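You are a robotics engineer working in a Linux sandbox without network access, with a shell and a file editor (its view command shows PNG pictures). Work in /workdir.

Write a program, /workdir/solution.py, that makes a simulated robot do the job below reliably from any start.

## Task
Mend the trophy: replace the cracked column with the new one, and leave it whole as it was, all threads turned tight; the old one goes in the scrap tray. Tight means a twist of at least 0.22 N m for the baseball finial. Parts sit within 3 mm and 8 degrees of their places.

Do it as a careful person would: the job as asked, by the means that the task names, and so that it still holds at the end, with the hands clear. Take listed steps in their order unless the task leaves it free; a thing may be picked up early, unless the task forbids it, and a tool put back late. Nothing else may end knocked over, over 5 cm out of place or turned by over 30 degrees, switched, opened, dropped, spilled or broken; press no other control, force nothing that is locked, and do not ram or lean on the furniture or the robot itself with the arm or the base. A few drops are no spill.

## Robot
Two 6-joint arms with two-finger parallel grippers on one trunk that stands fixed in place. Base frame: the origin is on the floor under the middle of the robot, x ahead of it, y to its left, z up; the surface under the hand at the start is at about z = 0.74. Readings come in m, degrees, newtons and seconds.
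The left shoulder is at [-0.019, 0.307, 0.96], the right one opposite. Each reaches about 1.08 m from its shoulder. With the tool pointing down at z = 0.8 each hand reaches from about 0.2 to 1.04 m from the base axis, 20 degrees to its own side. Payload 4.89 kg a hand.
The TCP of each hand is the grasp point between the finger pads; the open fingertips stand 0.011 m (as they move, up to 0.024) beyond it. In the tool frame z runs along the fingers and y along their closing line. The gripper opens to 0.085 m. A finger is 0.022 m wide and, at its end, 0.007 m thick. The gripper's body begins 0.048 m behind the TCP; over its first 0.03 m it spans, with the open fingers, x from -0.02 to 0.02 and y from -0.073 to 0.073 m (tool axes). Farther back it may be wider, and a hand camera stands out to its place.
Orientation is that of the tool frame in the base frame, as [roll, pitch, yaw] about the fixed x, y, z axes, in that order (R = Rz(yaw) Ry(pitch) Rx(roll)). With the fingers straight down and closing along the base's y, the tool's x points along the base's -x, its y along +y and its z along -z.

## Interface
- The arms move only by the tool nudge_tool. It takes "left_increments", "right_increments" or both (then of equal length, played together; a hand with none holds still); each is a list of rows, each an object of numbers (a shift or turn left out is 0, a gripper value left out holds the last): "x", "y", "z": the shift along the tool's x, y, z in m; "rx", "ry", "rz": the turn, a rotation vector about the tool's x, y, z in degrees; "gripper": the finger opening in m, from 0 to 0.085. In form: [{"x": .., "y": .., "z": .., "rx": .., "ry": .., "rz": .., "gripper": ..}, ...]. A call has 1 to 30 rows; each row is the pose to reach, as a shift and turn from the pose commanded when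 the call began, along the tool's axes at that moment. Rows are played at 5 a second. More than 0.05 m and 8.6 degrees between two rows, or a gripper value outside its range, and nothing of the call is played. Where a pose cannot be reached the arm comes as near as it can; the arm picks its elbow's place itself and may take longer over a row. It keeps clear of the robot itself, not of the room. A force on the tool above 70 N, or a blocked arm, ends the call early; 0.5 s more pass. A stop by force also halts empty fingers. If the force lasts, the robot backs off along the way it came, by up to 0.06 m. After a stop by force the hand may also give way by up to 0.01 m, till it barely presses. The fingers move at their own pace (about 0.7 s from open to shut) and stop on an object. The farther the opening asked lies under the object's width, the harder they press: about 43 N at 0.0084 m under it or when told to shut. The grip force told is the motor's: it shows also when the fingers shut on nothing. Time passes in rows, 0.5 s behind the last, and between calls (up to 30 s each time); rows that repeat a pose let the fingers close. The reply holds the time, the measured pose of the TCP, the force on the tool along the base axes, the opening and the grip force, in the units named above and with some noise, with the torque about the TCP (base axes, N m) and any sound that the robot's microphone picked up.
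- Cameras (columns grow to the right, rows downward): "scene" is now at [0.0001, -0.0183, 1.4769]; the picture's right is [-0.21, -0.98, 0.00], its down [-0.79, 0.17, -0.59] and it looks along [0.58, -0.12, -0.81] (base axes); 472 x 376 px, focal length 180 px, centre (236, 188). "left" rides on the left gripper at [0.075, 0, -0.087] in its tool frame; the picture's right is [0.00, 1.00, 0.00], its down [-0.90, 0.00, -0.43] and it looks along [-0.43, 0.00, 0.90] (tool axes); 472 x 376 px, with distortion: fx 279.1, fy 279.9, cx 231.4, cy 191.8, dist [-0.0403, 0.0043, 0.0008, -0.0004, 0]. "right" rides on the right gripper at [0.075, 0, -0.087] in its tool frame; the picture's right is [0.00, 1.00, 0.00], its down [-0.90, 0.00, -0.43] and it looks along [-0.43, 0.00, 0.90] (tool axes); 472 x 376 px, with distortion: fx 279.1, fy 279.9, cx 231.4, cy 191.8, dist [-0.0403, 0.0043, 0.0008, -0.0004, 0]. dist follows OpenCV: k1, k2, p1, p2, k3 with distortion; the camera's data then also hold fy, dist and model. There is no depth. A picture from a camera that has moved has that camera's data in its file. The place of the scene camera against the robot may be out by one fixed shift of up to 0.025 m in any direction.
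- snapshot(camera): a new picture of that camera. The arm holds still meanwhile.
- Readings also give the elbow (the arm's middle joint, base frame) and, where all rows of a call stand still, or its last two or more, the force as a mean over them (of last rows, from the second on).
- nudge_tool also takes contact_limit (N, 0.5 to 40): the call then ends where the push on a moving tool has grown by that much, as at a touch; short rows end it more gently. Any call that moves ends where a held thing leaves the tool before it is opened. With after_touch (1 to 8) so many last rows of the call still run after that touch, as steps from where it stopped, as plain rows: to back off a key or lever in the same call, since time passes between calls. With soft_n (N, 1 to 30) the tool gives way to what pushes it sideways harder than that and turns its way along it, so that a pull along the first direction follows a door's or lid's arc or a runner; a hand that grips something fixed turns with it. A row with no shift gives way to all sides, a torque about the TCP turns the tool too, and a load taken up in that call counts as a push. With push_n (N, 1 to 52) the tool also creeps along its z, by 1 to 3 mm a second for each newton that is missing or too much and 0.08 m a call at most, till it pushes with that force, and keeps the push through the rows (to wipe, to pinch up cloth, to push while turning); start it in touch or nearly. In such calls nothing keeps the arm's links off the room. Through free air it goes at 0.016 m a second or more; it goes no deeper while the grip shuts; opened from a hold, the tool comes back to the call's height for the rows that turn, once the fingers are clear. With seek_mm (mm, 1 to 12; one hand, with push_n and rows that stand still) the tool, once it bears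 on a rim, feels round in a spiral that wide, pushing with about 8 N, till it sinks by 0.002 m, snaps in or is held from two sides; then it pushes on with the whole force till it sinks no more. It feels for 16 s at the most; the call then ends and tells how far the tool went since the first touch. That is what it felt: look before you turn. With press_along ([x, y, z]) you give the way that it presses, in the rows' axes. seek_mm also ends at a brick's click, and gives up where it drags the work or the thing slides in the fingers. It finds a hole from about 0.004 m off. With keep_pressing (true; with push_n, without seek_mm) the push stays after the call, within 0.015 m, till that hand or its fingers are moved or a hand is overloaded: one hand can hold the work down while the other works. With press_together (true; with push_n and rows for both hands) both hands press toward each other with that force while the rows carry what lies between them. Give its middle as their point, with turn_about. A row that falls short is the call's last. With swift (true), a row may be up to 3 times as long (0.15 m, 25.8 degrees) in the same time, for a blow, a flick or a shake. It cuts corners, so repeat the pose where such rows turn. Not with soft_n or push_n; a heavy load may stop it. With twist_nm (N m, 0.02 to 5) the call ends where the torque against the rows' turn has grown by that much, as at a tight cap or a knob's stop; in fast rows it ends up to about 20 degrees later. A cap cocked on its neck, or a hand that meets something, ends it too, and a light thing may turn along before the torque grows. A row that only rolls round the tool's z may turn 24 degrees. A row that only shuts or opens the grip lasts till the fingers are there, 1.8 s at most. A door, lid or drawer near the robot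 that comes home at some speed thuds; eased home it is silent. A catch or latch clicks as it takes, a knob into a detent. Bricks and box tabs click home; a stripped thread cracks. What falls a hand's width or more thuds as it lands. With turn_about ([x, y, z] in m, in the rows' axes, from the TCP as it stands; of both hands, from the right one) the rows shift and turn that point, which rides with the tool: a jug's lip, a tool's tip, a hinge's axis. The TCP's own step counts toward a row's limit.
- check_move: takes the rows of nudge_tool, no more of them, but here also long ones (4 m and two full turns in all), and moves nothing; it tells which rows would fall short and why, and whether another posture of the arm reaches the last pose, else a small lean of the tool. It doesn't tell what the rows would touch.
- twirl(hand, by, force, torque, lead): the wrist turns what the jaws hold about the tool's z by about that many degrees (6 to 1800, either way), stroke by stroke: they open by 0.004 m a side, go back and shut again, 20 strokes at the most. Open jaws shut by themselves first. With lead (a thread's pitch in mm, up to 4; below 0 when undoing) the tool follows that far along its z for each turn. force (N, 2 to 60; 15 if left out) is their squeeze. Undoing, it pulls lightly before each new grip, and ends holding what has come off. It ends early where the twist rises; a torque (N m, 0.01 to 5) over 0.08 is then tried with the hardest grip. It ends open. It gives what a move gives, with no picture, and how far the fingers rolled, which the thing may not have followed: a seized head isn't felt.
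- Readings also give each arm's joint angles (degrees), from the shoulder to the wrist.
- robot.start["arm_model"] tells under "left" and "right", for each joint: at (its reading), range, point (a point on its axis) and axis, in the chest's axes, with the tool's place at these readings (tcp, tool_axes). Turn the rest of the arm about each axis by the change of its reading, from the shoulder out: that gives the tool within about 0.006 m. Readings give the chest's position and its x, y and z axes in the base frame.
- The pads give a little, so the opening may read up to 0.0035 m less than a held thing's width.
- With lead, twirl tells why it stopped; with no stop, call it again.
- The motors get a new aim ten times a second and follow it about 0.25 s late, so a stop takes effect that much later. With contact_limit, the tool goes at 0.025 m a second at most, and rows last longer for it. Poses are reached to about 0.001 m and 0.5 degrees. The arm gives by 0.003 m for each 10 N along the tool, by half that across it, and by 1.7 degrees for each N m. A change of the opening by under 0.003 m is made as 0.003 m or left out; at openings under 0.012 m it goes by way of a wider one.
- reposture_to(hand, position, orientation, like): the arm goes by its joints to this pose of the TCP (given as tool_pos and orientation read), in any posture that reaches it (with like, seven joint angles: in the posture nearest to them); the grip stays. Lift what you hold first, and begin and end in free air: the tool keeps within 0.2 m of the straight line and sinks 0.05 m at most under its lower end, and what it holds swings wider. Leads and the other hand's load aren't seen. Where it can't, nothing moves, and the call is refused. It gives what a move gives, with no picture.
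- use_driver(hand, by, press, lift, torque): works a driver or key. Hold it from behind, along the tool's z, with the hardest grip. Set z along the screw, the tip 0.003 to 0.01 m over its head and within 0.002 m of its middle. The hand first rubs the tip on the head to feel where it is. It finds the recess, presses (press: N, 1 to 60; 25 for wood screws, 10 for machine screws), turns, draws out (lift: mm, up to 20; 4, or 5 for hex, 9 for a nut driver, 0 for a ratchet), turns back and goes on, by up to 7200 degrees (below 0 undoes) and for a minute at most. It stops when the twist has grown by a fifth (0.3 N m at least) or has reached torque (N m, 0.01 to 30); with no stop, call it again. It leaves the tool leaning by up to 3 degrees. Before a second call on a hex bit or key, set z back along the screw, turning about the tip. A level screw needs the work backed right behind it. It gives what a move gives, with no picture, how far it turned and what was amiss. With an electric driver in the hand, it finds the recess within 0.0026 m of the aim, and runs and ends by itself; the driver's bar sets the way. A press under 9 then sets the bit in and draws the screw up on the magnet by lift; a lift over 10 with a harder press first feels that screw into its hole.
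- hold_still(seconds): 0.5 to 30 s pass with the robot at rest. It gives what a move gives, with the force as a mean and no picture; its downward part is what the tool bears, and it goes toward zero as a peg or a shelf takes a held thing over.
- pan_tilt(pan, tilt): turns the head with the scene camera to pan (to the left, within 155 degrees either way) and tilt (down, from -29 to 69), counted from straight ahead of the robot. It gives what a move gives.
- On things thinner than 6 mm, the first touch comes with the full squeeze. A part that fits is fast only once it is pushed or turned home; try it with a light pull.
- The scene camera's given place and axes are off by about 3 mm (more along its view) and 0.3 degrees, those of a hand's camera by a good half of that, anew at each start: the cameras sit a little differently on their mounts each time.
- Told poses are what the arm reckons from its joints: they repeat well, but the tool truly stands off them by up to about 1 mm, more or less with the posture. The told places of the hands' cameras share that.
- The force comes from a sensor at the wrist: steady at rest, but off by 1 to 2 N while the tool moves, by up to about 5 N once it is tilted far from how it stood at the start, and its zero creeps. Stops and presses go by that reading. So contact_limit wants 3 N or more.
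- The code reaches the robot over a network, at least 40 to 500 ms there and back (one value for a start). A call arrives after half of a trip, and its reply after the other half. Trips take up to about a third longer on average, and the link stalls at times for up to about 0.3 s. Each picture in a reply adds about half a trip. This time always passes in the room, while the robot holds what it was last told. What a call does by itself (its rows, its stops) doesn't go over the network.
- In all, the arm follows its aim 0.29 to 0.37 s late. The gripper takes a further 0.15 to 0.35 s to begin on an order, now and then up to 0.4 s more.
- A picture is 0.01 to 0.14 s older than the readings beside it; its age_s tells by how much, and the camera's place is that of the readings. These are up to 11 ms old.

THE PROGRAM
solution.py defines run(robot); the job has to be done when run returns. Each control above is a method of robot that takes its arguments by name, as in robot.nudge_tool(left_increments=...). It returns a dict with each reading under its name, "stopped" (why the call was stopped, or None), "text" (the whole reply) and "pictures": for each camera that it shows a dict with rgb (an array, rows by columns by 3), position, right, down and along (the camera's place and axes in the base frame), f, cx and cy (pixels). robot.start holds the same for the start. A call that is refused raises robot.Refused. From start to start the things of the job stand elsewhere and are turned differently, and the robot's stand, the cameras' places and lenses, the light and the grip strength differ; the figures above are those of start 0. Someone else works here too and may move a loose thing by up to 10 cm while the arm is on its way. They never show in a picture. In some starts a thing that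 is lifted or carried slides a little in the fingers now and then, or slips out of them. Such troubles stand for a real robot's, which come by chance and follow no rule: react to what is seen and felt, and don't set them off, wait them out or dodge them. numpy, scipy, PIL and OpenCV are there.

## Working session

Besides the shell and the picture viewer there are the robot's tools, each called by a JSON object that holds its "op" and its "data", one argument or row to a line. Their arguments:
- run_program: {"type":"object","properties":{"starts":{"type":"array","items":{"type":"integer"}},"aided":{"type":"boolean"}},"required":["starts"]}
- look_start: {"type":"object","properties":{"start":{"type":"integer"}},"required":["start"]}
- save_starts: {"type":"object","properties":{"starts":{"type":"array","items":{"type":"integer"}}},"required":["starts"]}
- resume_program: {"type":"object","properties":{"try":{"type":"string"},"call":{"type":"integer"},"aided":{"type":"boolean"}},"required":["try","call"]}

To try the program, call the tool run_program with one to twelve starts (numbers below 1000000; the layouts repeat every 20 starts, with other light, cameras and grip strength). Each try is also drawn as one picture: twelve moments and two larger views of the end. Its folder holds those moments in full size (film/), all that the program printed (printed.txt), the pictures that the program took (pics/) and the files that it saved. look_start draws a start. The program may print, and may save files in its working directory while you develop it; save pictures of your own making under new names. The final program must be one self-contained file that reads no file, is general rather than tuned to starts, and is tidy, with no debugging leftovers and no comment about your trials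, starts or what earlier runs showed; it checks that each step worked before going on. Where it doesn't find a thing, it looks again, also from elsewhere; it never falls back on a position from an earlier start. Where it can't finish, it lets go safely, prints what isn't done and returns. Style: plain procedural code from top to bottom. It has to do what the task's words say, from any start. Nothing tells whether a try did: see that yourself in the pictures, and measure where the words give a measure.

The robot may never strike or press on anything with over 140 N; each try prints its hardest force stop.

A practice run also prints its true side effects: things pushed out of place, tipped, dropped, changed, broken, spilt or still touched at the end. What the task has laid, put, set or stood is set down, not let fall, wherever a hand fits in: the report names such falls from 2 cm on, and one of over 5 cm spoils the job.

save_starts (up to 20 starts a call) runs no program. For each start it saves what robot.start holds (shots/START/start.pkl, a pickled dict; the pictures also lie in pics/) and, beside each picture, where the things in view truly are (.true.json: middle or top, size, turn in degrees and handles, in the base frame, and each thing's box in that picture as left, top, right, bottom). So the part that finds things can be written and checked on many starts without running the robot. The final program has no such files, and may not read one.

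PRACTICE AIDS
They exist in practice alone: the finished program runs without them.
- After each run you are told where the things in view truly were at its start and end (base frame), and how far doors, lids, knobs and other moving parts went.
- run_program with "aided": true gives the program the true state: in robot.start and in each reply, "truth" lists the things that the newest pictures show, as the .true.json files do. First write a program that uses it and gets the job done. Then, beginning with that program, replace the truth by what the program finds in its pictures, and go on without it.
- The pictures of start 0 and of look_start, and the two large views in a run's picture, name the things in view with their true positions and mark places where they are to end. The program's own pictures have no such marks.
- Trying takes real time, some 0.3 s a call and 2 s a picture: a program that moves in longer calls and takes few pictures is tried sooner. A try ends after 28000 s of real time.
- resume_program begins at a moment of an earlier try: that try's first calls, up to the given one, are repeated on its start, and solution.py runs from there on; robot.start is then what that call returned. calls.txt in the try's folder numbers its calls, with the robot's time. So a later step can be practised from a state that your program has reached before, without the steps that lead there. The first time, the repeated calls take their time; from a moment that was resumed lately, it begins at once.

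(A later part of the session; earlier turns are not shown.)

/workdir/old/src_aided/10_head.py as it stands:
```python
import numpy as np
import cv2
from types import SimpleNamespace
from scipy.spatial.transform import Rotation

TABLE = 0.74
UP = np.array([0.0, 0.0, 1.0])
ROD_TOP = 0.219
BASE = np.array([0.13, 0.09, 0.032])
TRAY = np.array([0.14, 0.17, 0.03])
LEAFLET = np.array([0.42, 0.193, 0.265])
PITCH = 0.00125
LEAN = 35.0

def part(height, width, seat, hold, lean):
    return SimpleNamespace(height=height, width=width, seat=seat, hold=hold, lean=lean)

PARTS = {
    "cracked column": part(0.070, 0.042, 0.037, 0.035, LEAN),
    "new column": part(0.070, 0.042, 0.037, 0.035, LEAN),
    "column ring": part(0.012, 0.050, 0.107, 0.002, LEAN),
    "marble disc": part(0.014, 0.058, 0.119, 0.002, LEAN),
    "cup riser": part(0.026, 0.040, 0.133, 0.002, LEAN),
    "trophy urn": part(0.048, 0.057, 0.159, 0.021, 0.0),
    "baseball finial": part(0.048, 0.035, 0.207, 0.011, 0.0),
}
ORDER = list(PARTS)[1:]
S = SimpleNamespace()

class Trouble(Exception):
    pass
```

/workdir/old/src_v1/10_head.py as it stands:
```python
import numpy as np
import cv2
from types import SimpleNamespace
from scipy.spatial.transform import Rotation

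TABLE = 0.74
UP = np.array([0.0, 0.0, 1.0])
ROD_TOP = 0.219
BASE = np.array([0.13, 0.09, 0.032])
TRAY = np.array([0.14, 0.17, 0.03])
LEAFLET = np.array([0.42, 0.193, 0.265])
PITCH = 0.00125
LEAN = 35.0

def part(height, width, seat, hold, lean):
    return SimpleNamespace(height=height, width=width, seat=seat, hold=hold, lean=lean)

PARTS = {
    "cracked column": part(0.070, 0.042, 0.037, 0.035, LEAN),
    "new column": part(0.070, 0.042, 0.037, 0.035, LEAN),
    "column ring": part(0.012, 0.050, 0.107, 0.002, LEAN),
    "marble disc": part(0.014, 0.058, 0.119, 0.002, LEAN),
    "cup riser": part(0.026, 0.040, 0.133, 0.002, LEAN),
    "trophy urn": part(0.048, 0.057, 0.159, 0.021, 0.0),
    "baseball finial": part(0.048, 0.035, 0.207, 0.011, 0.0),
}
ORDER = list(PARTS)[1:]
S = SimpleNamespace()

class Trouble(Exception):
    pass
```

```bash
        see_held(look())
        if usual:
            return
        set_down(parking_place())
    raise Trouble(f"the {name} could not be taken up")


def take_off(name):
    """Lifts the uppermost part off the rod."""
    rise = over_rod() - seat(name)
    thing = body(name, seat(name), turned(S.trophy[2]))
    opening = min(thing.shape.width + 0.026, 0.085)
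    if name == URN:
        travel(upright_pose(over_rod() + 0.04 * UP, wrist_roll()), opening)
        thing = with_handles([check_trophy()], thing, [])
    poses, _ = usual_grips(thing)
    best, cost = choose(poses, rise, opening, ["trophy"])
    if cost >= UNFIT:
        raise Trouble(f"the hand cannot get at the {name}")
    offset = poses[best, :3] - seat(name)
    travel(shifted(poses[best], rise), opening)
    check_trophy()
    trim(over_rod() + offset)
    shift_by(0.03 * UP - rise)
    check_trophy()
    trim(seat(name) + offset + 0.03 * UP)
    if feel(-0.03 * UP, 6) > 0.004:
        raise Trouble(f"something is in the fingers' way beside the {name}")
    trim(seat(name) + offset)
    grasp(body(name, seat(name), thing.axes), thing.shape.width)
    S.stack.pop()
    if feel(rise, 12) > 0.005:
        raise Trouble(f"the {name} does not come up the rod")
    view = look()
    see_trophy(view)
    see_held(view)


def bring_over_rod(heading):
    """Brings the held part upright over the rod's tip, by sight of both. heading is a function,
    since the part may turn out to lie otherwise in the hand."""
    name = S.held.name
    travel(carry_poses(over_rod() + 0.02 * UP + 0.03 * flat(heading() + 90) - 0.03 * flat(heading()), heading()))
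    if not see_held(check_trophy()):
        raise Trouble(f"the {name} cannot be made out in the fingers")
    for _ in range(3):
        pose = carry_poses(over_rod(), heading())
        if tilt(in_hand(*frame(pose))) > 1.5:
            raise Trouble(f"the {name} lies too crooked in the fingers")
        travel(pose)
        trim(pose[:3])
        before = S.held
        see_held(look())
        if np.linalg.norm(S.held.foot - before.foot) < 0.002 and S.held.axes[:, 2] @ before.axes[:, 2] > 0.999:
            S.held = before
            return
    raise Trouble(f"the {name} does not stay put in the fingers")


def urn_heading():
    """The heading that has the held urn's handles along the base."""
    return S.trophy[2] - bearing(in_hand(*frame(carry_poses(over_rod(), 0.0))).axes[:, 0])


def put_on(name):
    """Slides the held part down the rod to its place."""
    turns = np.arange(0.0, 360.0, 180 if name == URN else 10)
    start = urn_heading if name == URN else float
    best, cost = choose(carry_poses(seat(name), start() + turns), over_rod() - seat(name), wide(), ["trophy"],
                        turns * (name == URN))
    if cost >= UNFIT:
        raise Trouble(f"the hand cannot bring the {name} to its place")
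    bring_over_rod(lambda: start() + turns[best])
    if feel(-0.028 * UP, 5) > 0.004:
        raise Trouble(f"the {name} does not go onto the rod")
    feel(seat(name) - over_rod() + 0.036 * UP, 10)
    left = in_hand(*told_pose()).foot[2] - seat(name)[2]
    if feel(-(left + 0.005) * UP, 5, slack=0.0075) > 0.011:
        raise Trouble(f"the {name} does not go down the rod")
    open_to(wide())
    S.stack.append(name)
    shift_by(over_rod() - seat(name) + 0.01 * UP)


# ---------------------------------------------------------------- the finial's thread

def grip_finial(roll, low=False):
    """Takes the finial on the rod by its ball. Low, the fingertips also bear on the urn."""
    position = usual_grips(body(FINIAL, seat(FINIAL)))[0][0, :3]
    if abs(roll - wrist_roll()) > 2:
        roll_by(roll - wrist_roll())
    if low:
        open_to(0.042)
        trim(position - 0.009 * UP)
        shift_by(-0.012 * UP, 0.002, contact_limit=8)
    else:
        trim(position)
    if not close_to(SHAPES[FINIAL].width):
        raise Trouble("the fingers missed the finial")


def let_go_finial():
    play([row((0, 0, -0.0003 * S.reply["right_force"][2]))])
    open_to(0.048)
    S.aim = told_pose()


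def lower_over_finial(roll):
    travel(upright_pose(seat("rod") + 0.29 * UP, roll), 0.06)
    check_trophy()
    position = usual_grips(body(FINIAL, seat(FINIAL)))[0][0, :3]
    trim(np.r_[position[:2], told_pose()[0][2]])
    if feel(position - told_pose()[0], 6) > 0.004:
        raise Trouble("something is in the fingers' way beside the finial")


def twists(angle, count, **options):
    """Turns in small steps, and gives the torque after each."""
    torques = []
    while len(torques) < count and abs(wrist_roll() + angle) < 168:
        roll_by(angle, **options)
        torques.append(abs(S.reply["right_wrist_torque"][2]))
    return torques


def unscrew():
    """Undoes the finial and lifts it off. While it is tight, the hand presses the trophy to the table."""
    lower_over_finial(160)
    for attempt in range(5 * (S.unscrewed < 0.002)):
        if attempt == 4:
            raise Trouble("the finial does not come loose")
        grip_finial(160, low=True)
        play([row((0, 0, 0.003))] * 2)
        twists(-8, 4)
        let_go_finial()
        grip_finial(wrist_roll())
        play([row((0, 0, 0.004))] * 2)
        loose = np.mean(twists(-8, 3)) < 0.22
        let_go_finial()
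        if loose:
            break
    play([row()] * 3)
    weightless = S.reply["right_mean force"][2]
    for _ in range(12):
        grip_finial(165)
        roll_by(-330, -PITCH * 330 / 360)
        S.unscrewed = min(S.unscrewed + PITCH * 330 / 360, THREAD)
        for pulls in (1, 2, 3):
            play([row((0, 0, -0.0015))] * 3)
            if S.reply["right_mean force"][2] < weightless - 2.0:
                break
        else:
            note_grip(body(FINIAL, seat(FINIAL) + 0.0045 * UP), *told_pose())
            S.stack.pop()
            if feel(0.025 * UP, 6) > 0.005:
                raise Trouble("the finial does not come off the rod")
            see_trophy(look())
            return
        play([row((0, 0, 0.0015 * pulls))])
        open_to(0.048)
    raise Trouble("the finial does not come off its thread")


def start_thread():
    """Sets the held finial on the rod and gives it a first turn about its own axis."""
    bring_over_rod(lambda: upright_pose(over_rod(), -160)[3])
    feel(-0.03 * UP, 3, slack=0.012)
    foot = np.r_[S.trophy[:2], in_hand(*told_pose()).foot[2]]
    LOG("finial set", foot[2] - TABLE - SHAPES[FINIAL].seat)
    if foot[2] > TABLE + ROD_TOP - 0.001:
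        raise Trouble("the finial does not go onto the rod")
    follow(carry_poses(foot, pose_of(*S.aim)[3] - np.arange(0, 321, 8.0)), push_n=5, twist_nm=0.25)
    S.unscrewed = THREAD - PITCH
    let_go_finial()
    S.stack.append(FINIAL)
    shift_by(0.045 * UP)


def tighten():
    """Screws the finial home, pressing the trophy to the table, until the torque is well over what is asked."""
    lower_over_finial(-165)
    for _ in range(14):
        grip_finial(-165)
        push, step, limit = (15, 12, 0.15) if S.unscrewed < 0.003 else (5, 23.5, 0.2)
        play([row()] * 2, push_n=push)
        stopped = roll_by(330, step=step, twist_nm=limit, push_n=push)
        S.unscrewed = max(S.unscrewed - PITCH * (wrist_roll() + 165) / 360, 0.0)
        torques = twists(8, 5, push_n=15) if stopped else []
        LOG("torques", torques)
        let_go_finial()
        if len(torques) >= 4 and sorted(torques)[-2] > 0.3:
            open_to(0.085)
            shift_by(0.05 * UP)
            return
    raise Trouble("the finial does not get tight")


# ---------------------------------------------------------------- the job

def in_tray(thing):
    return max(box_gaps(middle(thing), S.tray, TRAY)[:2]) < -0.015 and underside(thing) < TABLE + 0.012


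def find_new(name):
    if name not in S.loose:
        search(name, S.trophy, [look("scene")])


def clear_away(name):
    """Takes a part off the trophy and stands it on the table."""
    if name in S.stack:
        unscrew() if name == FINIAL else take_off(name)
    elif tilt(S.loose[name]) < 1 and distance(middle(S.loose[name]), ["table", name]) > 0.06:
        return
    else:
        fetch(name)
    set_down(parking_place())


def scrap(name):
    """Puts the cracked column into the tray."""
    locate_tray()
    if name in S.stack:
        take_off(name)
    elif in_tray(S.loose[name]):
        return
    else:
        fetch(name)
    set_down(np.array([*S.tray[:2], TABLE + TRAY_FLOOR]))
    if not in_tray(S.loose[name]):
        raise Trouble(f"the {name} is not in the tray")


def mount(name):
    """Puts a part in its place on the trophy."""
    if name not in S.stack:
        fetch(name)
        start_thread() if name == FINIAL else put_on(name)
    if name == FINIAL:
        tighten()
    view = check_trophy()
    if not on_rod(view, name):
        raise Trouble(f"the {name} is not seen in its place")
    if name == FINIAL and S.unscrewed > 0.0025:
        unscrew()
        raise Trouble("the finial got tight before it was home")
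    for attempt in range(4 * (name == URN)):
        urn = with_handles([view], body(URN, seat(URN), turned(S.trophy[2])), [])
        if abs(wrap(bearing(urn.axes[:, 0]) - S.trophy[2])) < 4.5:
            return
        if attempt == 3:
            raise Trouble("the urn's handles do not stay along the base")
        take_off(URN)
        put_on(URN)
        view = check_trophy()


def back_off():
    """Gets the hand clear, and sets down what it holds."""
    position, axes = told_pose()
    S.aim = position, axes
    if not S.held and S.reply["right_gripper_width"] < 0.06:
        open_to(min(S.reply["right_gripper_width"] + 0.026, 0.085))
    if S.trophy is not None:
        lowest = in_hand(position, axes).foot if S.held else position - 0.04 * UP
        at_rod = np.linalg.norm(lowest[:2] - S.trophy[:2]) < 0.04
        rise = (over_rod()[2] if at_rod else TABLE + (0.04 if S.held else 0.1)) - lowest[2]
        if rise > 0.002 and feel(rise * UP, 15) > 0.01 and S.held and at_rod:
            S.stack.append(S.held.name)
            open_to(wide())
            feel(rise * UP, 15)
    if S.held:
        set_down(parking_place())


def regroup(name):
    """After a mishap: finds out anew where the trophy and the part are."""
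    spot = told_pose()[0]
    back_off()
    view = look_at(seat("rod") + 0.1 * UP, (0.2, 0.24))
    if name not in S.loose and name not in S.stack and on_rod(view, name):
        S.stack.append(name)
    if not see_trophy(view):
        view = locate_trophy()
    if S.stack[-1:] == [name] and not on_rod(view, name):
        S.stack.pop()
    if name not in S.loose and name not in S.stack:
        search(name, spot)


def persist(step, name):
    """Does a step of the job, beginning it anew after each mishap."""
    for attempt in range(7):
        try:
            if attempt:
                regroup(name)
            return step(name)
        except Trouble as trouble:
            print(f"Mishap with the {name}: {trouble}.")
            LOG("TROUBLE", trouble)
    raise Trouble(f"gave up on the {name}")


def run(robot):
    S.robot, S.reply = robot, robot.start
    S.arm, S.aim = measure_arm(robot.start), told_pose()
    position, axes = camera_of(robot.start["pictures"]["right"])
    S.camera = S.aim[1].T @ (position - S.aim[0]), S.aim[1].T @ axes
    S.mounting, S.table_tone = np.zeros(6), {}
    S.leaflet = S.tray = S.trophy = S.free = S.held = None
    upper = [RING, DISC, RISER, URN, FINIAL]
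    S.stack, S.loose, S.unscrewed = [OLD] + upper, {}, 0.0

    steps = [(find_new, NEW, "finding the")]
    steps += [(clear_away, name, "taking off the") for name in reversed(upper)]
    steps += [(scrap, OLD, "scrapping the")]
    steps += [(mount, name, "mounting the") for name in [NEW] + upper]
    try:
        survey()
        locate_trophy()
        while steps:
            LOG("STEP", *steps[0][:0:-1])
            persist(*steps[0][:2])
            steps.pop(0)
        print("The trophy is mended, and the cracked column is in the scrap tray.")
    except Trouble as trouble:
        print(f"Stopped: {trouble}. Not done: " + ", ".join(f"{words} {name}" for _, name, words in steps) + ".")
    try:
        back_off()
        shift_by(max(TABLE + 0.38 - told_pose()[0][2], 0.001) * UP)
    except Trouble as trouble:
        print(f"The hand could not get clear: {trouble}.")
E
sed -i 's/^from itertools import product/from itertools import chain, product/' src/10_head.py
cat > src/90_dev.py <<'E'


import pickle as _pickle, time as _time, inspect as _inspect, copy as _copy
_D = SimpleNamespace(n=0, seen={}, t0=_time.time(), calls=0)
def LOG(*a):
    with open("log.txt", "a") as f:
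        print(*[np.round(x, 4 if np.abs(x).max(initial=0) < 3 else 1).tolist() if isinstance(x, (np.ndarray, float, np.floating)) else x for x in a], file=f)
def _truth(reply):
    out = []
    for t in reply.get("truth", []):
        if "centre" not in t: continue
        now = (*t["centre"], t["yaw"], t["tilt"])
        if _D.seen.get(t["name"]) != now:
            out.append("%s %s y%s t%s" % (t["name"].split()[-1] if "column" not in t["name"] else t["name"], t["centre"], t["yaw"], t["tilt"]))
        _D.seen[t["name"]] = now
    if out: LOG("      =", "; ".join(out))
def _where():
    names = [f.function for f in _inspect.stack(0)[2:]]
    return ".".join([n for n in names if n not in ("look", "play", "follow", "run", "persist", "<module>", "overviews")][:2][::-1])
def LOG_PLAY(rows, options):
    r = S.reply; _D.calls += 1
    last = {k: round(v, 4) for k, v in rows[-1].items() if abs(v) > 1e-4}
    LOG("  play", r["clock"], _where(), len(rows), last, options or "", "|", np.round(pose_of(*told_pose())[:3], 4).tolist(), np.round(pose_of(*told_pose())[3:], 1).tolist(), "F", r.get("right_mean force") or r["right_force"],
        "T", r["right_wrist_torque"], "w", r["right_gripper_width"], "j7", r["right_joint angles"][6], "err", (1000 * (told_pose()[0] - S.aim[0])).round(1), "STOP " + r["stopped"] if r["stopped"] else "")
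    for l in r["text"].split("\n"):
        if l.strip() and not l.startswith(("chest", "head", "left_", "right_", "clock", "right joints allow", "left joints allow")): LOG("      |", l[:300])
    _truth(r)
def LOG_LOOK(camera, reply):
    _D.n += 1
    name = "%03d_%s_%s_%s" % (_D.n, _where(), camera, (S.held.name if S.held else "none").replace(" ", "-"))
    state = {k: v for k, v in vars(S).items() if k not in ("robot", "reply", "top")}
    state["reply"] = {k: v for k, v in S.reply.items() if k not in ("pictures", "arm_model", "truth")}
    if _D.n < 4 or camera == "scene": state["top"] = getattr(S, "top", None)
    _pickle.dump((reply["pictures"][camera], reply.get("truth"), state), open(name + ".pkl", "wb"))
    LOG("LOOK", name, "real", round(_time.time() - _D.t0), "cpu", round(_time.process_time()))
    _truth(reply)
E
git -C /workdir status >/dev/null 2>&1; mkdir -p old/unused; mv src/50_aided.py src/70_exp.py old/unused/
cat > b.sh <<'E'
#!/bin/bash
cd /workdir && ./build.sh src/10_head.py src/20_kin.py src/30_move.py src/40_see.py src/45_fit.py src/50_find.py src/55_grip.py src/60_job.py src/90_dev.py "$@"
E
chmod +x b.sh; ./b.sh
```

```text
1612 solution.py
```

```bash
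cd /workdir; ls; cat b.sh; wc -l src/*; cat src/10_head.py src/20_kin.py
```

```text
__pycache__
b.sh
ba.pkl
ba.py
build.sh
data.py
explore1.py
explore2.py
explore3.py
explore4.py
explore5.py
kin0.py
lg.sh
lib0.py
mock.py
mont.py
my
old
pics
runs
shapes0.py
shots
solution.py
src
start0
t1.py
t2.py
t3.py
t4.py
t5.py
t6.py
t6r.py
t7.py
t8.py
t8r.sh
t9.py
t_kin.py
t_scene.py
tq.py
vis0.py
vlib.py
#!/bin/bash
cd /workdir && ./build.sh src/10_head.py src/20_kin.py src/30_move.py src/40_see.py src/45_fit.py src/50_find.py src/55_grip.py src/60_job.py src/90_dev.py "$@"
  138 src/10_head.py
  126 src/20_kin.py
  168 src/30_move.py
  163 src/40_see.py
  172 src/45_fit.py
  159 src/50_find.py
  125 src/55_grip.py
  525 src/60_job.py
   36 src/90_dev.py
 1612 total
"""Mends the trophy: takes it apart down to the cracked column, scraps that, and builds it up on the new one."""
from itertools import chain, product
from types import SimpleNamespace

import cv2
import numpy as np
from scipy.spatial.transform import Rotation

TABLE = 0.74
UP = np.array([0.0, 0.0, 1.0])
ROD_TOP = 0.219
PITCH, THREAD = 0.00125, 0.008
BASE = np.array([0.13, 0.09, 0.032])
TRAY = np.array([0.14, 0.17, 0.03])
TRAY_FLOOR = 0.004
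LEAFLET = np.array([0.42, 0.193, 0.265])
LEANS = (-65.0, 45.0)  # how far the hand can lean near the table
APPROACH = 0.08
UNFIT = 1e5  # the cost of a pose that cannot be used

OLD, NEW, RING, DISC, RISER, URN, FINIAL = (
    "cracked column", "new column", "column ring", "marble disc", "cup riser", "urn", "finial")

# What is known of the robot and the table as the job goes on.
S = SimpleNamespace()


class Trouble(Exception):
    """A step did not work."""


# ---------------------------------------------------------------- the parts

def wrap(angle, period=360.0):
    return (angle + period / 2) % period - period / 2


def flat(heading):
    a = np.radians(heading)
    return np.stack([np.cos(a), np.sin(a), 0 * a], -1)


def unit(v):
    return v / np.maximum(np.linalg.norm(v, axis=-1, keepdims=True), 1e-9)


def turned(yaw):
    return np.column_stack([flat(yaw), flat(yaw + 90), UP])


def bearing(v):
    return np.degrees(np.arctan2(v[..., 1], v[..., 0]))


def circle(radius, height, count=10):
    return radius * flat(np.arange(count) * 360.0 / count) + height * UP


def rectangle(length, width, height, count=5):
    t = np.linspace(-1, 1, count)
    sides = [(t, 0 * t + s) for s in (-1, 1)] + [(0 * t + s, t) for s in (-1, 1)]
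    return np.vstack([np.stack([u * length / 2, v * width / 2, 0 * t + height], -1) for u, v in sides])


def lathe(colour, outline, seat=0, waist=0, hold=0, lean=0.0):
    """A round solid from its outline (radius, height), going up from the foot; lengths are given in mm.
    seat is the height of its foot in the trophy, waist the height at which it is widest. In the usual
    grip the fingers lean by lean and their lowest corner is at the height hold."""
    outline = np.array(outline, float) / 1000
    outline = np.vstack([[0, outline[0, 1]], outline, [0, outline[-1, 1]]])
    step = np.diff(outline, axis=0)
    normal = unit(step[:, ::-1] * [1, -1])
    bend = np.degrees(np.arccos(np.clip((normal[1:] * normal[:-1]).sum(1), -1, 1)))
    rings, walls = [], []
    for i, (radius, height) in enumerate(outline[1:-1]):
        count = max(int(radius / 0.0004), 16)
        drawn = not 0.5 < bend[i] < 40  # sharp corners show as lines, and so do bands on a straight wall
        rings += [(radius, height, *normal[i], *normal[i + 1], drawn, 360.0 * k / count) for k in range(count)]
    for start, along, out in zip(outline, step, normal):
        count = int(np.linalg.norm(along) / 0.0025 + 0.7) if abs(out[0]) > 0.05 else 0
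        walls += [(*(start + along * (k + 0.5) / count), *out, side) for k in range(count) for side in (-1, 1)]
    heights = np.linspace(outline[0, 1], outline[-1, 1], 100)
    radii = np.interp(np.clip(heights, heights[0] + 1e-6, heights[-1] - 1e-6), outline[:, 1], outline[:, 0])
    return SimpleNamespace(
        colour=colour, outline=outline, rings=np.array(rings).T, walls=np.array(walls).T, heights=heights,
        radii=radii, height=heights[-1], width=2 * radii.max(), two_faced=np.abs(radii - radii[::-1]).max() < 0.001,
        seat=seat / 1000, waist=waist / 1000, hold=hold / 1000, lean=lean)


COLUMN = lathe("blue", [(6.4, 0), (20, 0), (20.9, 1), (20.9, 3.9), (20.9, 8.1), (20.9, 61.9), (20.9, 66.1),
                        (20.9, 69), (20, 70), (6.4, 70)], seat=37, waist=35, hold=35, lean=35.0)
BALL = [(17.6 * np.sin(a), 30.7 - 17.6 * np.cos(a)) for a in np.radians(np.linspace(28, 172, 12))]
SHAPES = {
    OLD: COLUMN,
    NEW: COLUMN,
    RING: lathe("gold", [(6.4, 0), (22, 0), (24.65, 2), (24.65, 10), (22, 12), (6.4, 12)],
                seat=107, waist=6, hold=2, lean=35.0),
    DISC: lathe("white", [(6.4, 0), (27.3, 0), (28.9, 1.5), (28.9, 12.5), (27.3, 14), (6.4, 14)],
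                seat=119, waist=7, hold=2, lean=35.0),
    RISER: lathe("gold", [(6.4, 0), (19.8, 0), (19.8, 9), (10.8, 14), (10.8, 22.5), (14.9, 24), (14.9, 26), (6.4, 26)],
                 seat=133, waist=6, hold=2, lean=35.0),
    URN: lathe("gold", [(6.4, 0), (15, 0), (14.5, 2), (12, 5.5), (18.5, 11), (24.7, 21), (28.3, 38), (20, 43.6),
                        (12, 47.2), (9, 48), (6.4, 48)], seat=159, waist=36, hold=21),
    FINIAL: lathe("gold", [(3, 0), (12.9, 0), (12.9, 9), (8.2, 12.3)] + BALL, seat=207, waist=30.7, hold=11),
    "cup": lathe("gold", [(25.9, 32), (25.9, 34), (22.5, 37)]),
    "rod": lathe(None, [(2.9, 37), (2.9, 196), (2.9, 217.6), (1.9, 218.6)]),
}
# Points along the middle of the urn's two handles.
HANDLES = np.array([(side * r, 0, z) for side in (-1, 1) for r, z in
                    [(31, 34.5), (36, 35), (41, 33), (43, 29), (42.5, 24), (39, 19), (33, 15.5), (27, 14)]]) / 1000


def body(name, foot, axes=np.eye(3)):
    """A part somewhere: the middle of its underside, and its axes. The marble base has no round shape."""
    return SimpleNamespace(name=name, shape=SHAPES.get(name), foot=np.array(foot, float), axes=axes)


def middle(thing):
    return thing.foot + thing.axes[:, 2] * thing.shape.height / 2


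def tilt(thing):
    return np.degrees(np.arccos(np.clip(thing.axes[2, 2], -1, 1)))


def underside(thing):
    """The height of a part's lowest point."""
    radii, heights = thing.shape.outline.T
    return thing.foot[2] + (heights * thing.axes[2, 2] - radii * np.hypot(*thing.axes[:2, 2])).min()


def seat(name):
    return np.array([*S.trophy[:2], TABLE + SHAPES[name].seat + S.unscrewed * (name == FINIAL)])


def trophy_bodies():
    axes = turned(S.trophy[2])
    return [body("base", seat("rod"), axes)] + [body(name, seat(name), axes) for name in ["cup", "rod"] + S.stack]


# ---------------------------------------------------------------- the arm and the room it needs

FINGERS_DOWN = np.diag([-1.0, 1.0, -1.0])


def frame(pose):
    """Position and tool axes of a pose (x, y, z, heading, lean, bank). The fingers point down and lean
    toward the heading, with the camera behind them; bank tips their closing line out of the level."""
    pose = np.asarray(pose, float)
    angles = pose[..., [3, 5, 4]].reshape(-1, 3) * [1, 1, -1]
    axes = Rotation.from_euler("ZXY", angles, degrees=True).as_matrix() @ FINGERS_DOWN
    return pose[..., :3], axes.reshape(pose.shape[:-1] + (3, 3))


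def pose_of(position, axes):
    heading, bank, lean = Rotation.from_matrix(axes @ FINGERS_DOWN).as_euler("ZXY", degrees=True).T
    return np.concatenate([position, np.stack([heading, -lean, bank], -1)], -1)


def finger_reach(width):
    """How far the fingertips stand beyond the TCP at an opening."""
    return np.sqrt(0.0571 ** 2 - (width / 2 - 0.0049) ** 2) - 0.032


def measure_arm(start):
    model = start["arm_model"]["right"]
    p = np.array(model["point"]) + start["chest position"]
    tcp = np.array(model["tcp"]) + start["chest position"]
    n = np.array(model["axis"][1])
    return SimpleNamespace(
        base=p[0], upper=np.linalg.norm(np.cross(p[3] - p[1], n)), fore=np.linalg.norm(np.cross(p[4] - p[3], n)),
        side=(p[5] - p[0]) @ n, wrist=abs((p[6] - p[5]) @ model["axis"][5]), tool=abs((tcp - p[5]) @ model["axis"][6]))


def arm_at(poses):
    """For each pose: room left to the arm's own limits (m), the wrist's roll, and points of the arm."""
    arm = S.arm
    p, axes = frame(poses)
    hand = p - arm.tool * axes[..., 2]
    out = hand - arm.base
    radius = np.maximum(np.hypot(out[..., 0], out[..., 1]), arm.side + 1e-6)
    swing = bearing(out) - np.degrees(np.arcsin(arm.side / radius))
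    ahead, side = flat(swing), flat(swing + 90)
    link = unit(np.cross(axes[..., 2], side))
    roll = np.degrees(np.arctan2(-(link * axes[..., 1]).sum(-1), -(link * axes[..., 0]).sum(-1)))
    wrist = hand - arm.wrist * link - arm.side * side
    reach = np.linalg.norm(wrist - arm.base, axis=-1)
    forward = ((wrist - arm.base) * ahead).sum(-1)
    rise = np.arctan2(wrist[..., 2] - arm.base[2], forward)
    rise = rise + np.arccos(np.clip((arm.upper ** 2 + reach ** 2 - arm.fore ** 2) / (2 * arm.upper * reach), -1, 1))
    elbow = arm.base + arm.upper * (ahead * np.cos(rise)[..., None] + UP * np.sin(rise)[..., None])
    shoulder = arm.base + arm.side * side
    camera = p + axes @ np.array([0.08, 0.0, -0.1])
    room = np.min([reach - 0.195, arm.upper + arm.fore - 0.04 - reach, forward - 0.14,
                   np.linalg.norm(hand - shoulder, axis=-1) - 0.24,
                   np.linalg.norm(camera - shoulder, axis=-1) - 0.25], axis=0)
    points = np.stack([hand, hand - arm.wrist * link, wrist, wrist + 0.25 * (elbow - wrist)], -2)
    return room, -roll, points


def hand_spheres(opening):
    """Spheres (x, y, z, radius) in the tool frame that cover the gripper and its camera."""
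    tip, half = finger_reach(opening), opening / 2
    side = [(x, half + 0.0035, tip - back, 0.0055) for x in (-0.007, 0.007) for back in (0.004, 0.013)]
    side += [(0, half + 0.006, tip - 0.026, 0.013), (0, half + 0.010, tip - 0.050, 0.020),
             (0, half / 2 + 0.032, -0.070, 0.022)]
    behind = [(0, 0, -0.07, 0.028), (0, 0, -0.11, 0.04), (0, 0, -0.15, 0.045), (0, 0, -0.195, 0.05),
              (0.08, 0, -0.098, 0.028), (0.045, 0, -0.12, 0.025)]
    return np.array(side + [(x, -y, z, r) for x, y, z, r in side] + behind)


def load_spheres():
    """The same for the part in the hand."""
    thing = S.held
    points = [circle(radius, height, 8) for radius in (0.004, thing.shape.width / 2 - 0.005)
              for height in (0.006, thing.shape.height - 0.006)]
    points = thing.foot + np.vstack(points + [HANDLES] * (thing.name == URN)) @ thing.axes.T
    return np.column_stack([points, np.full(len(points), 0.006)])


def solid_distance(*gaps):
    """Distance to a solid, from the distances beyond its faces."""
    gaps = np.array(gaps)
    return np.linalg.norm(np.maximum(gaps, 0), axis=0) + np.minimum(gaps.max(0), 0)


def box_gaps(points, place, size):
    """Distances beyond the sides and the top of a box that stands on the table at (x, y, yaw)."""
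    local = (points - [place[0], place[1], TABLE]) @ turned(place[2])
    return np.abs(local[..., 0]) - size[0] / 2, np.abs(local[..., 1]) - size[1] / 2, local[..., 2] - size[2]


def body_distance(points, thing):
    if thing.shape is None:
        return solid_distance(*box_gaps(points, S.trophy, BASE))
    local = (points - thing.foot) @ thing.axes
    radius = HANDLES[:, 0].max() + 0.003 if thing.name == URN else thing.shape.width / 2
    return solid_distance(np.hypot(local[..., 0], local[..., 1]) - radius,
                          np.abs(local[..., 2] - thing.shape.height / 2) - thing.shape.height / 2)


def distance(points, ignore=()):
    """Distance from points to the nearest of the table and the things known on it."""
    things = list(S.loose.values()) + ([] if S.trophy is None or "trophy" in ignore else trophy_bodies())
    gaps = [body_distance(points, thing) for thing in things if thing.name not in ignore]
    gaps.append(points[..., 2] - TABLE + ("table" in ignore))
    if S.leaflet is not None:
        back = flat(S.leaflet[2] + 90)
        foot = np.append(S.leaflet[:2], TABLE) - LEAFLET[1] / 2 * back
        gaps.append(np.maximum(solid_distance(*box_gaps(points, S.leaflet, LEAFLET)),
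                               (points - foot) @ unit(UP - 1.9 * back)))
    if S.tray is not None and "tray" not in ignore:
        along, across, above = box_gaps(points, S.tray, TRAY)
        gaps.append(solid_distance(np.abs(np.maximum(along, across) + 0.004) - 0.004, above))
    return np.min(gaps, axis=0)


def clearance(poses, opening, ignore=(), loaded=False):
    """For each pose: the least gap between the arm, with its load, and the things around it."""
    p, axes = frame(poses)
    spheres = np.vstack([hand_spheres(opening)] + ([load_spheres()] if loaded else []))
    points = p[..., None, :] + np.einsum("...ij,kj->...ki", axes, spheres[:, :3])
    gap = (distance(points, ignore) - spheres[:, 3]).min(-1)
    return np.minimum(gap, (distance(arm_at(poses)[2]) - 0.068).min(-1))
```

```bash
cd /workdir; cat src/30_move.py src/40_see.py
```

```text
# ---------------------------------------------------------------- moving

def told_pose(hand="right"):
    turn = Rotation.from_euler("xyz", S.reply[hand + "_orientation"], degrees=True)
    return np.array(S.reply[hand + "_tool_pos"], float), turn.as_matrix()


def wrist_roll():
    return S.reply["right_joint angles"][6]


def row(shift=(0, 0, 0), turn=(0, 0, 0), opening=None):
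    values = dict(zip(("x", "y", "z", "rx", "ry", "rz"), map(float, [*shift, *turn])))
    if opening is not None:
        values["gripper"] = float(opening)
    return values


def play(rows, **options):
    """Plays rows with the right hand, keeps track of its commanded pose and notices a part that has
    slipped out. Gives the stop, if any."""
    position, axes = S.aim
    try:
        S.reply = S.robot.nudge_tool(right_increments=rows, **options)
    except S.robot.Refused as refusal:
        raise Trouble(f"a move was refused ({refusal})")
    shift = axes @ [rows[-1][k] for k in ("x", "y", "z")]
    turn = Rotation.from_rotvec([rows[-1][k] for k in ("rx", "ry", "rz")], degrees=True)
    told, told_axes = told_pose()
    if not S.reply["stopped"]:
        S.aim = position + shift, axes @ turn.as_matrix()
    elif turn.magnitude() < 1e-3 and np.linalg.norm(np.cross(told - position, unit(shift))) < 0.002:
        S.aim = position + unit(shift) * ((told - position) @ unit(shift)), axes
    else:
        S.aim = told, told_axes
    LOG_PLAY(rows, options)
    if S.held and S.reply["right_gripper_width"] < S.grip_width - 0.007:
        name, S.held = S.held.name, None
        raise Trouble(f"the {name} slipped out of the fingers")
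    return S.reply["stopped"]


def follow(poses, opening=None, **options):
    """Goes through poses, one a row."""
    for first in range(0, len(poses), 30):
        position, axes = S.aim
        rows = [row(axes.T @ (p - position), Rotation.from_matrix(axes.T @ a).as_rotvec(degrees=True), opening)
                for p, a in zip(*frame(poses[first:first + 30]))]
        if play(rows, **options):
            return S.reply["stopped"]
    return None


def shift_by(shift, step=0.02, **options):
    """A straight move along the base's axes."""
    local = S.aim[1].T @ shift
    count = int(np.clip(np.ceil(np.linalg.norm(local) / step), 1, 30))
    return play([row(local * (i + 1) / count) for i in range(count)], **options)


def feel(shift, limit, slack=0.001):
    """A straight move that ends where the hand meets something. Gives the length of the way left."""
    way, goal, left = unit(shift), told_pose()[0] + shift, np.linalg.norm(shift)
    for _ in range(8):
        stopped = shift_by(left * way, 0.004, contact_limit=limit)
        before, left = left, (goal - told_pose()[0]) @ way
        if not stopped or left < slack or left > before - 0.001:
            break
    return left


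def roll_by(angle, sink=0.0, step=23.5, **options):
    count = int(np.ceil(abs(angle) / step))
    return play([row((0, 0, sink * (i + 1) / count), (0, 0, angle * (i + 1) / count)) for i in range(count)], **options)


def trim(position):
    """Takes out what the arm missed of a position."""
    miss = position - told_pose()[0]
    if np.linalg.norm(miss) > 0.0005:
        shift_by(miss, 0.01)


def close_to(width):
    """Shuts the fingers on something of a known width; tells whether it is there."""
    play([row(opening=width - 0.012)] * 2)
    S.grip_width = S.reply["right_gripper_width"]
    return abs(S.grip_width - width + 0.002) < 0.005


def open_to(opening):
    S.held = None
    play([row(opening=opening)])


def leg(a, b):
    """Poses from a to b, in steps that fit a row. A load is carried slowly."""
    level, upright = (0.015, 0.03) if S.held else (0.045, 0.045)
    count = np.ceil(max(np.linalg.norm((b - a)[:3] / [level, level, upright]),
                        np.linalg.norm((b - a)[3:]) * (1 + max(abs(a[5]), abs(b[5])) / 100) / 8, 1e-6))
    return a + np.outer(np.arange(1, count + 1) / count, b - a)


def route(goal, opening):
    """The best clear way to a pose: the quickest, and with a load also the lowest."""
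    here, goal, loaded = pose_of(*S.aim), np.array(goal, float), bool(S.held)
    rolls, swings = arm_at(np.array([here, goal]))[1], bearing(np.array([here, goal])[:, :3] - S.arm.base)
    turn = swings[1] - swings[0] - rolls[1] + rolls[0]
    goal[3] = here[3] + turn + wrap(goal[3] - here[3] - turn)  # the way round that the wrist allows
    aside = flat(bearing(goal - here) + 90)
    outward = flat(bearing((here + goal)[:3] / 2 - S.arm.base))
    paths = [leg(here, goal)]
    for rise, share, bulge in product((0, 0.04, 0.08, 0.14, 0.2, 0.26, 0.34, 0.42), (0, 0.25, 0.5, 0.75, 1),
                                      (0 * aside, 0.11 * aside, -0.11 * aside, 0.17 * outward)):
        first, second = np.maximum([here[2], goal[2]], min(here[2], goal[2]) + rise)
        between = here + share * (goal - here) + np.r_[bulge, 0, 0, 0]
        corners = [here] + [np.r_[p[:2], z, p[3:]] for p, z in
                            ((here, first), (between, first), (between, second), (goal, second), (goal, goal[2]))]
        legs = [leg(a, b) for a, b in zip(corners, corners[1:]) if np.abs(b - a).max() > 1e-6] or paths[:1]
        if max(first, second) < 1.32:
            paths.append(np.vstack([np.vstack([poses, poses[-1:]]) for poses in legs])[:-1])
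    paths.sort(key=lambda path: (1 + 20 * loaded * (path[:, 2] - TABLE)).sum())
    ends = clearance(np.array([here, goal]), opening, loaded=loaded) - 0.002
    best, least = None, np.inf
    for path in paths:
        room, roll, _ = arm_at(path)
        gone, left = [np.linalg.norm(path[:, :3] - end[:3], axis=1) for end in (here, goal)]
        wanted = np.minimum(0.03, np.minimum(ends[0] + 0.2 * gone, ends[1] + 0.2 * left))
        lack = max((wanted - clearance(path, opening, loaded=loaded)).max(), -0.012 - room.min(), 0)
        lack += (np.abs(np.diff(roll)) > 90).any()
        if lack < least - 0.002:
            best, least = path, lack
        if least < 0.002:
            break
    LOG("route", len(best), least)
    return best


def travel(goal, opening=None):
    """Goes to a pose through free air."""
    if follow(route(goal, max(opening or 0, S.reply["right_gripper_width"])), opening):
        raise Trouble(f"the arm was stopped on its way ({S.reply['stopped']})")
    told, told_axes = told_pose()
    drift = Rotation.from_matrix(S.aim[1].T @ told_axes).as_rotvec()
    S.aim = S.aim[0] + 0.4 * (told - S.aim[0]), S.aim[1] @ Rotation.from_rotvec(0.4 * drift).as_matrix()


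def shifted(poses, shift):
    return np.concatenate([poses[..., :3] + shift, poses[..., 3:]], -1)


def upright_pose(position, roll):
    """The pose with the fingers straight down and the wrist at a given roll."""
    return np.r_[position, arm_at(np.r_[position, 0, 0, 0])[1] - roll, 0, 0]


def choose(poses, ways, opening, ignore=(), cost=0.0):
    """Which of some poses is the best to reach, each coming from a step along its way, and at what cost."""
    paths = np.array([shifted(poses, share * ways) for share in np.linspace(0, 1, 4)])
    room, roll, _ = arm_at(paths)
    room, roll = room.min(0), roll[0]
    gap = clearance(paths, opening, ("table", *ignore)).min(0)
    cost = (cost + 3000 * np.maximum(0.04 - gap, 0) + 30000 * np.maximum(0.01 - gap, 0)
            + 1000 * np.maximum(0.03 - room, 0) + 1e5 * np.maximum(-room, 0) + 0.1 * np.abs(roll)
            + 0.1 * np.abs(roll - wrist_roll()) + UNFIT * ((gap < 0.0005) | (room < -0.01) | (np.abs(roll) > 168)))
    return cost.argmin(), cost.min()


# ---------------------------------------------------------------- pictures

def project(view, points):
    """Pixels at which points of the base frame show."""
    local = (points - view.position) @ view.axes
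    xy = local[..., :2] / np.maximum(local[..., 2:], 1e-3)
    x, y = xy[..., 0], xy[..., 1]
    k1, k2, p1, p2, k3 = view.dist
    r2 = np.minimum(x * x + y * y, 3.0)
    gain = 1 + r2 * (k1 + r2 * (k2 + r2 * k3))
    bent = [x * gain + 2 * p1 * x * y + p2 * (r2 + 2 * x * x), y * gain + p1 * (r2 + 2 * y * y) + 2 * p2 * x * y]
    return np.stack(bent, -1) * view.focal + view.centre


def sample(image, pixels):
    shape = pixels.shape[:-1]
    count = int(np.prod(shape))
    at = np.zeros((-(-count // 512) * 512, 2), np.float32)
    at[:count] = np.clip(pixels.reshape(-1, 2), -9, 9999)
    values = cv2.remap(image, at.reshape(-1, 512, 2), None, cv2.INTER_LINEAR)
    return values.reshape((-1,) + image.shape[2:])[:count].reshape(shape + image.shape[2:])


def ramp(values, low, high):
    return np.clip((values - low) / (high - low), 0, 1).astype(np.float32)


def table_grid(step, xs=(0.15, 1.05), ys=(-0.95, 0.65)):
    x, y = np.meshgrid(np.arange(*xs, step), np.arange(*ys, step), indexing="ij")
    return np.stack([x, y, np.full_like(x, TABLE)], -1)


def remount(view, change):
    view.position = view.position + view.axes @ change[:3]
    view.axes = view.axes @ Rotation.from_rotvec(change[3:]).as_matrix()


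def camera_of(picture):
    axes = np.array([picture["right"], picture["down"], picture["along"]], float).T
    return np.array(picture["position"], float), axes


def make_view(picture, camera):
    """A picture with its camera, and with maps of the colours as judged against the table's colour."""
    position, axes = camera_of(picture)
    view = SimpleNamespace(
        position=position, axes=axes, focal=np.array([picture["f"], picture.get("fy", picture["f"])]),
        centre=np.array([picture["cx"], picture["cy"]]), dist=np.array(picture.get("dist", np.zeros(5)), float),
        size=np.array(picture["rgb"].shape[1::-1]), tool=None)
    if camera == "right":
        tool_axes = axes @ S.camera[1].T
        view.tool, view.opening = (position - tool_axes @ S.camera[0], tool_axes), S.reply["right_gripper_width"]
        remount(view, S.mounting)
    blurred = cv2.GaussianBlur(picture["rgb"].astype(np.float32), (0, 0), 0.8)
    r, g, b = np.moveaxis(blurred, -1, 0)
    view.smooth = np.dstack([blurred.mean(-1), 0.8 * (r - b), r - g])
    r, g, b = np.moveaxis(np.log(blurred + 8), -1, 0)
    tones = np.dstack([r - b, r - g, (r + g + b) / 3])
    if camera not in S.table_tone:
        top = table_grid(0.015, (0.3, 0.8), (-0.65, 0.4)) if S.free is None else S.free
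        seen = sample(tones, project(view, top)).reshape(-1, 3)
        seen = seen[seen[:, 2] > 0] if seen.any() else tones.reshape(-1, 3)
        S.table_tone[camera] = np.median(seen[seen[:, 2] > np.percentile(seen[:, 2], 80) - 0.5], axis=0)
    warm, rosy, light = np.moveaxis(tones - S.table_tone[camera], -1, 0)
    red = ramp(rosy - 0.5 * warm, 0.15, 0.35) * ramp(warm, 0.3, 0.6)
    view.maps = {
        "red": red,
        "gold": ramp(warm, 0.2, 0.5) * (1 - red),
        "blue": ramp(-warm, 0.35, 0.7),
        "white": ramp(-warm, 0.03, 0.15) * ramp(warm, -0.55, -0.35) * ramp(light, -0.8, -0.5),
        "table": ramp(-np.abs(warm), -0.16, -0.10) * ramp(-np.abs(rosy), -0.10, -0.06) * ramp(light, -0.7, -0.5)}
    return view


def look(camera="right"):
    reply = S.robot.snapshot(camera=camera)
    LOG_LOOK(camera, reply)
    return make_view(reply["pictures"][camera], camera)


def match(view, template, xs, ys, yaws):
    """The place (x, y, yaw) where a template of coloured points fits best, and how well."""
    x, y = np.meshgrid(xs, ys, indexing="ij")
    origins = np.stack([x, y, np.full_like(x, TABLE)], -1).reshape(-1, 1, 3)
    best = None, -np.inf
    for yaw in yaws:
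        score = sum(weight * sample(view.maps[colour], project(view, origins + points @ turned(yaw).T)).mean(-1)
                    for colour, weight, points in template)
        if score.max() > best[1]:
            best = np.append(origins[score.argmax(), 0, :2], yaw), score.max()
    return best


def match_near(view, template, place, radius, turn):
    steps = np.linspace(-1, 1, 9)
    return match(view, template, place[0] + radius * steps, place[1] + radius * steps,
                 place[2] + turn * steps if turn else place[2:])


def find_leaflet(view):
    def rim(margin):
        low = [(u, margin) for u in np.linspace(-0.19, 0.19, 11)]
        sides = [(s * (LEAFLET[0] / 2 - margin), v) for s in (-1, 1) for v in np.linspace(0.02, 0.12, 4)]
        u, v = np.array(low + sides).T
        return np.stack([u, -LEAFLET[1] / 2 + 0.59 * v, 0.81 * v], -1)
    def template(margin):
        return [("white", 1, rim(margin)), ("table", 0.5, rim(-margin)), ("white", -0.5, rim(-margin))]
    place, _ = match(view, template(0.025), np.arange(0.45, 1.05, 0.02), np.arange(-0.7, 0.5, 0.025),
                     np.arange(-135, -44, 9))
    place, _ = match_near(view, template(0.012), place, 0.03, 9)
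    place, score = match_near(view, template(0.006), place, 0.012, 4)
    return place if score > 0.6 else None


def find_tray(view):
    def template(margin):
        inner, outer = [rectangle(*(TRAY[:2] + 2 * m), 0.02) for m in (-margin, margin)]
        return [("red", 1, inner), ("red", -1, outer)]
    grid = table_grid(0.02)
    redness = cv2.blur(sample(view.maps["red"], project(view, grid + 0.02 * UP)), (6, 6))
    middle = grid.reshape(-1, 3)[redness.argmax()]
    place, _ = match_near(view, template(0.02), [middle[0], middle[1], 0.0], 0.04, 80)
    place, _ = match_near(view, template(0.01), place, 0.016, 16)
    place, score = match_near(view, template(0.006), place, 0.006, 6)
    return place if score > 0.5 else None


def find_trophy(view):
    upper = np.vstack([circle(0.012, h, 4) for h in (0.18, 0.195, 0.215, 0.238)])
    slab = np.vstack([circle(0.035, BASE[2], 6), circle(0.045, BASE[2], 6)])
    template = [("gold", 1, upper), ("white", 0.7, slab), ("blue", 0.3, circle(0.01, 0.07, 4)),
                ("gold", -0.5, circle(0.06, 0.235, 8))]
    place, _ = match(view, template, np.arange(0.25, 0.9, 0.012), np.arange(-0.7, 0.5, 0.012), [0.0])
    def outline(margin):
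        inner, outer = [rectangle(*(BASE[:2] + 2 * m), 0.025, 7) for m in (-margin, margin)]
        return template + [("white", 1.5, inner), ("white", -1.5, outer)]
    place, _ = match_near(view, outline(0.012), place, 0.016, 80)
    place, _ = match_near(view, outline(0.008), place, 0.008, 16)
    return place if match_near(view, template, place, 0.0, 0)[1] > 0.9 else None


def find_table(view):
    """Notes the table's top, and its bare points near the work with their distance from its edge."""
    grid = table_grid(0.01)
    bare = (sample(view.maps["table"], project(view, grid)) > 0.5).astype(np.uint8)
    bare = cv2.morphologyEx(bare, cv2.MORPH_OPEN, np.ones((5, 5), np.uint8))
    count, labels, stats, _ = cv2.connectedComponentsWithStats(bare, connectivity=4)
    if count < 2:
        return False
    bare = (labels == 1 + stats[1:, cv2.CC_STAT_AREA].argmax()).astype(np.uint8)
    top = cv2.fillConvexPoly(np.zeros_like(bare), cv2.convexHull(cv2.findNonZero(bare)), 1)
    ends = [S.leaflet + side * LEAFLET[0] / 2 * flat(S.leaflet[2]) for side in (-1, 1) if S.leaflet is not None]
    known = np.array([S.trophy, S.tray] + ends)
    x, y = grid[..., 0], grid[..., 1]
    free = (cv2.distanceTransform(bare, cv2.DIST_L2, 3) > 6) & (x < known[:, 0].max() + 0.05)
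    free &= (y > min(known[:, 1].min() - 0.1, S.trophy[1] - 0.22)) & (y < known[:, 1].max() + 0.05)
    free[1::2] = free[:, 1::2] = False
    if free.sum() < 60:
        return False
    S.top, S.free, S.inland = grid[top > 0], grid[free], 0.01 * cv2.distanceTransform(top, cv2.DIST_L2, 3)[free]
    return True
```

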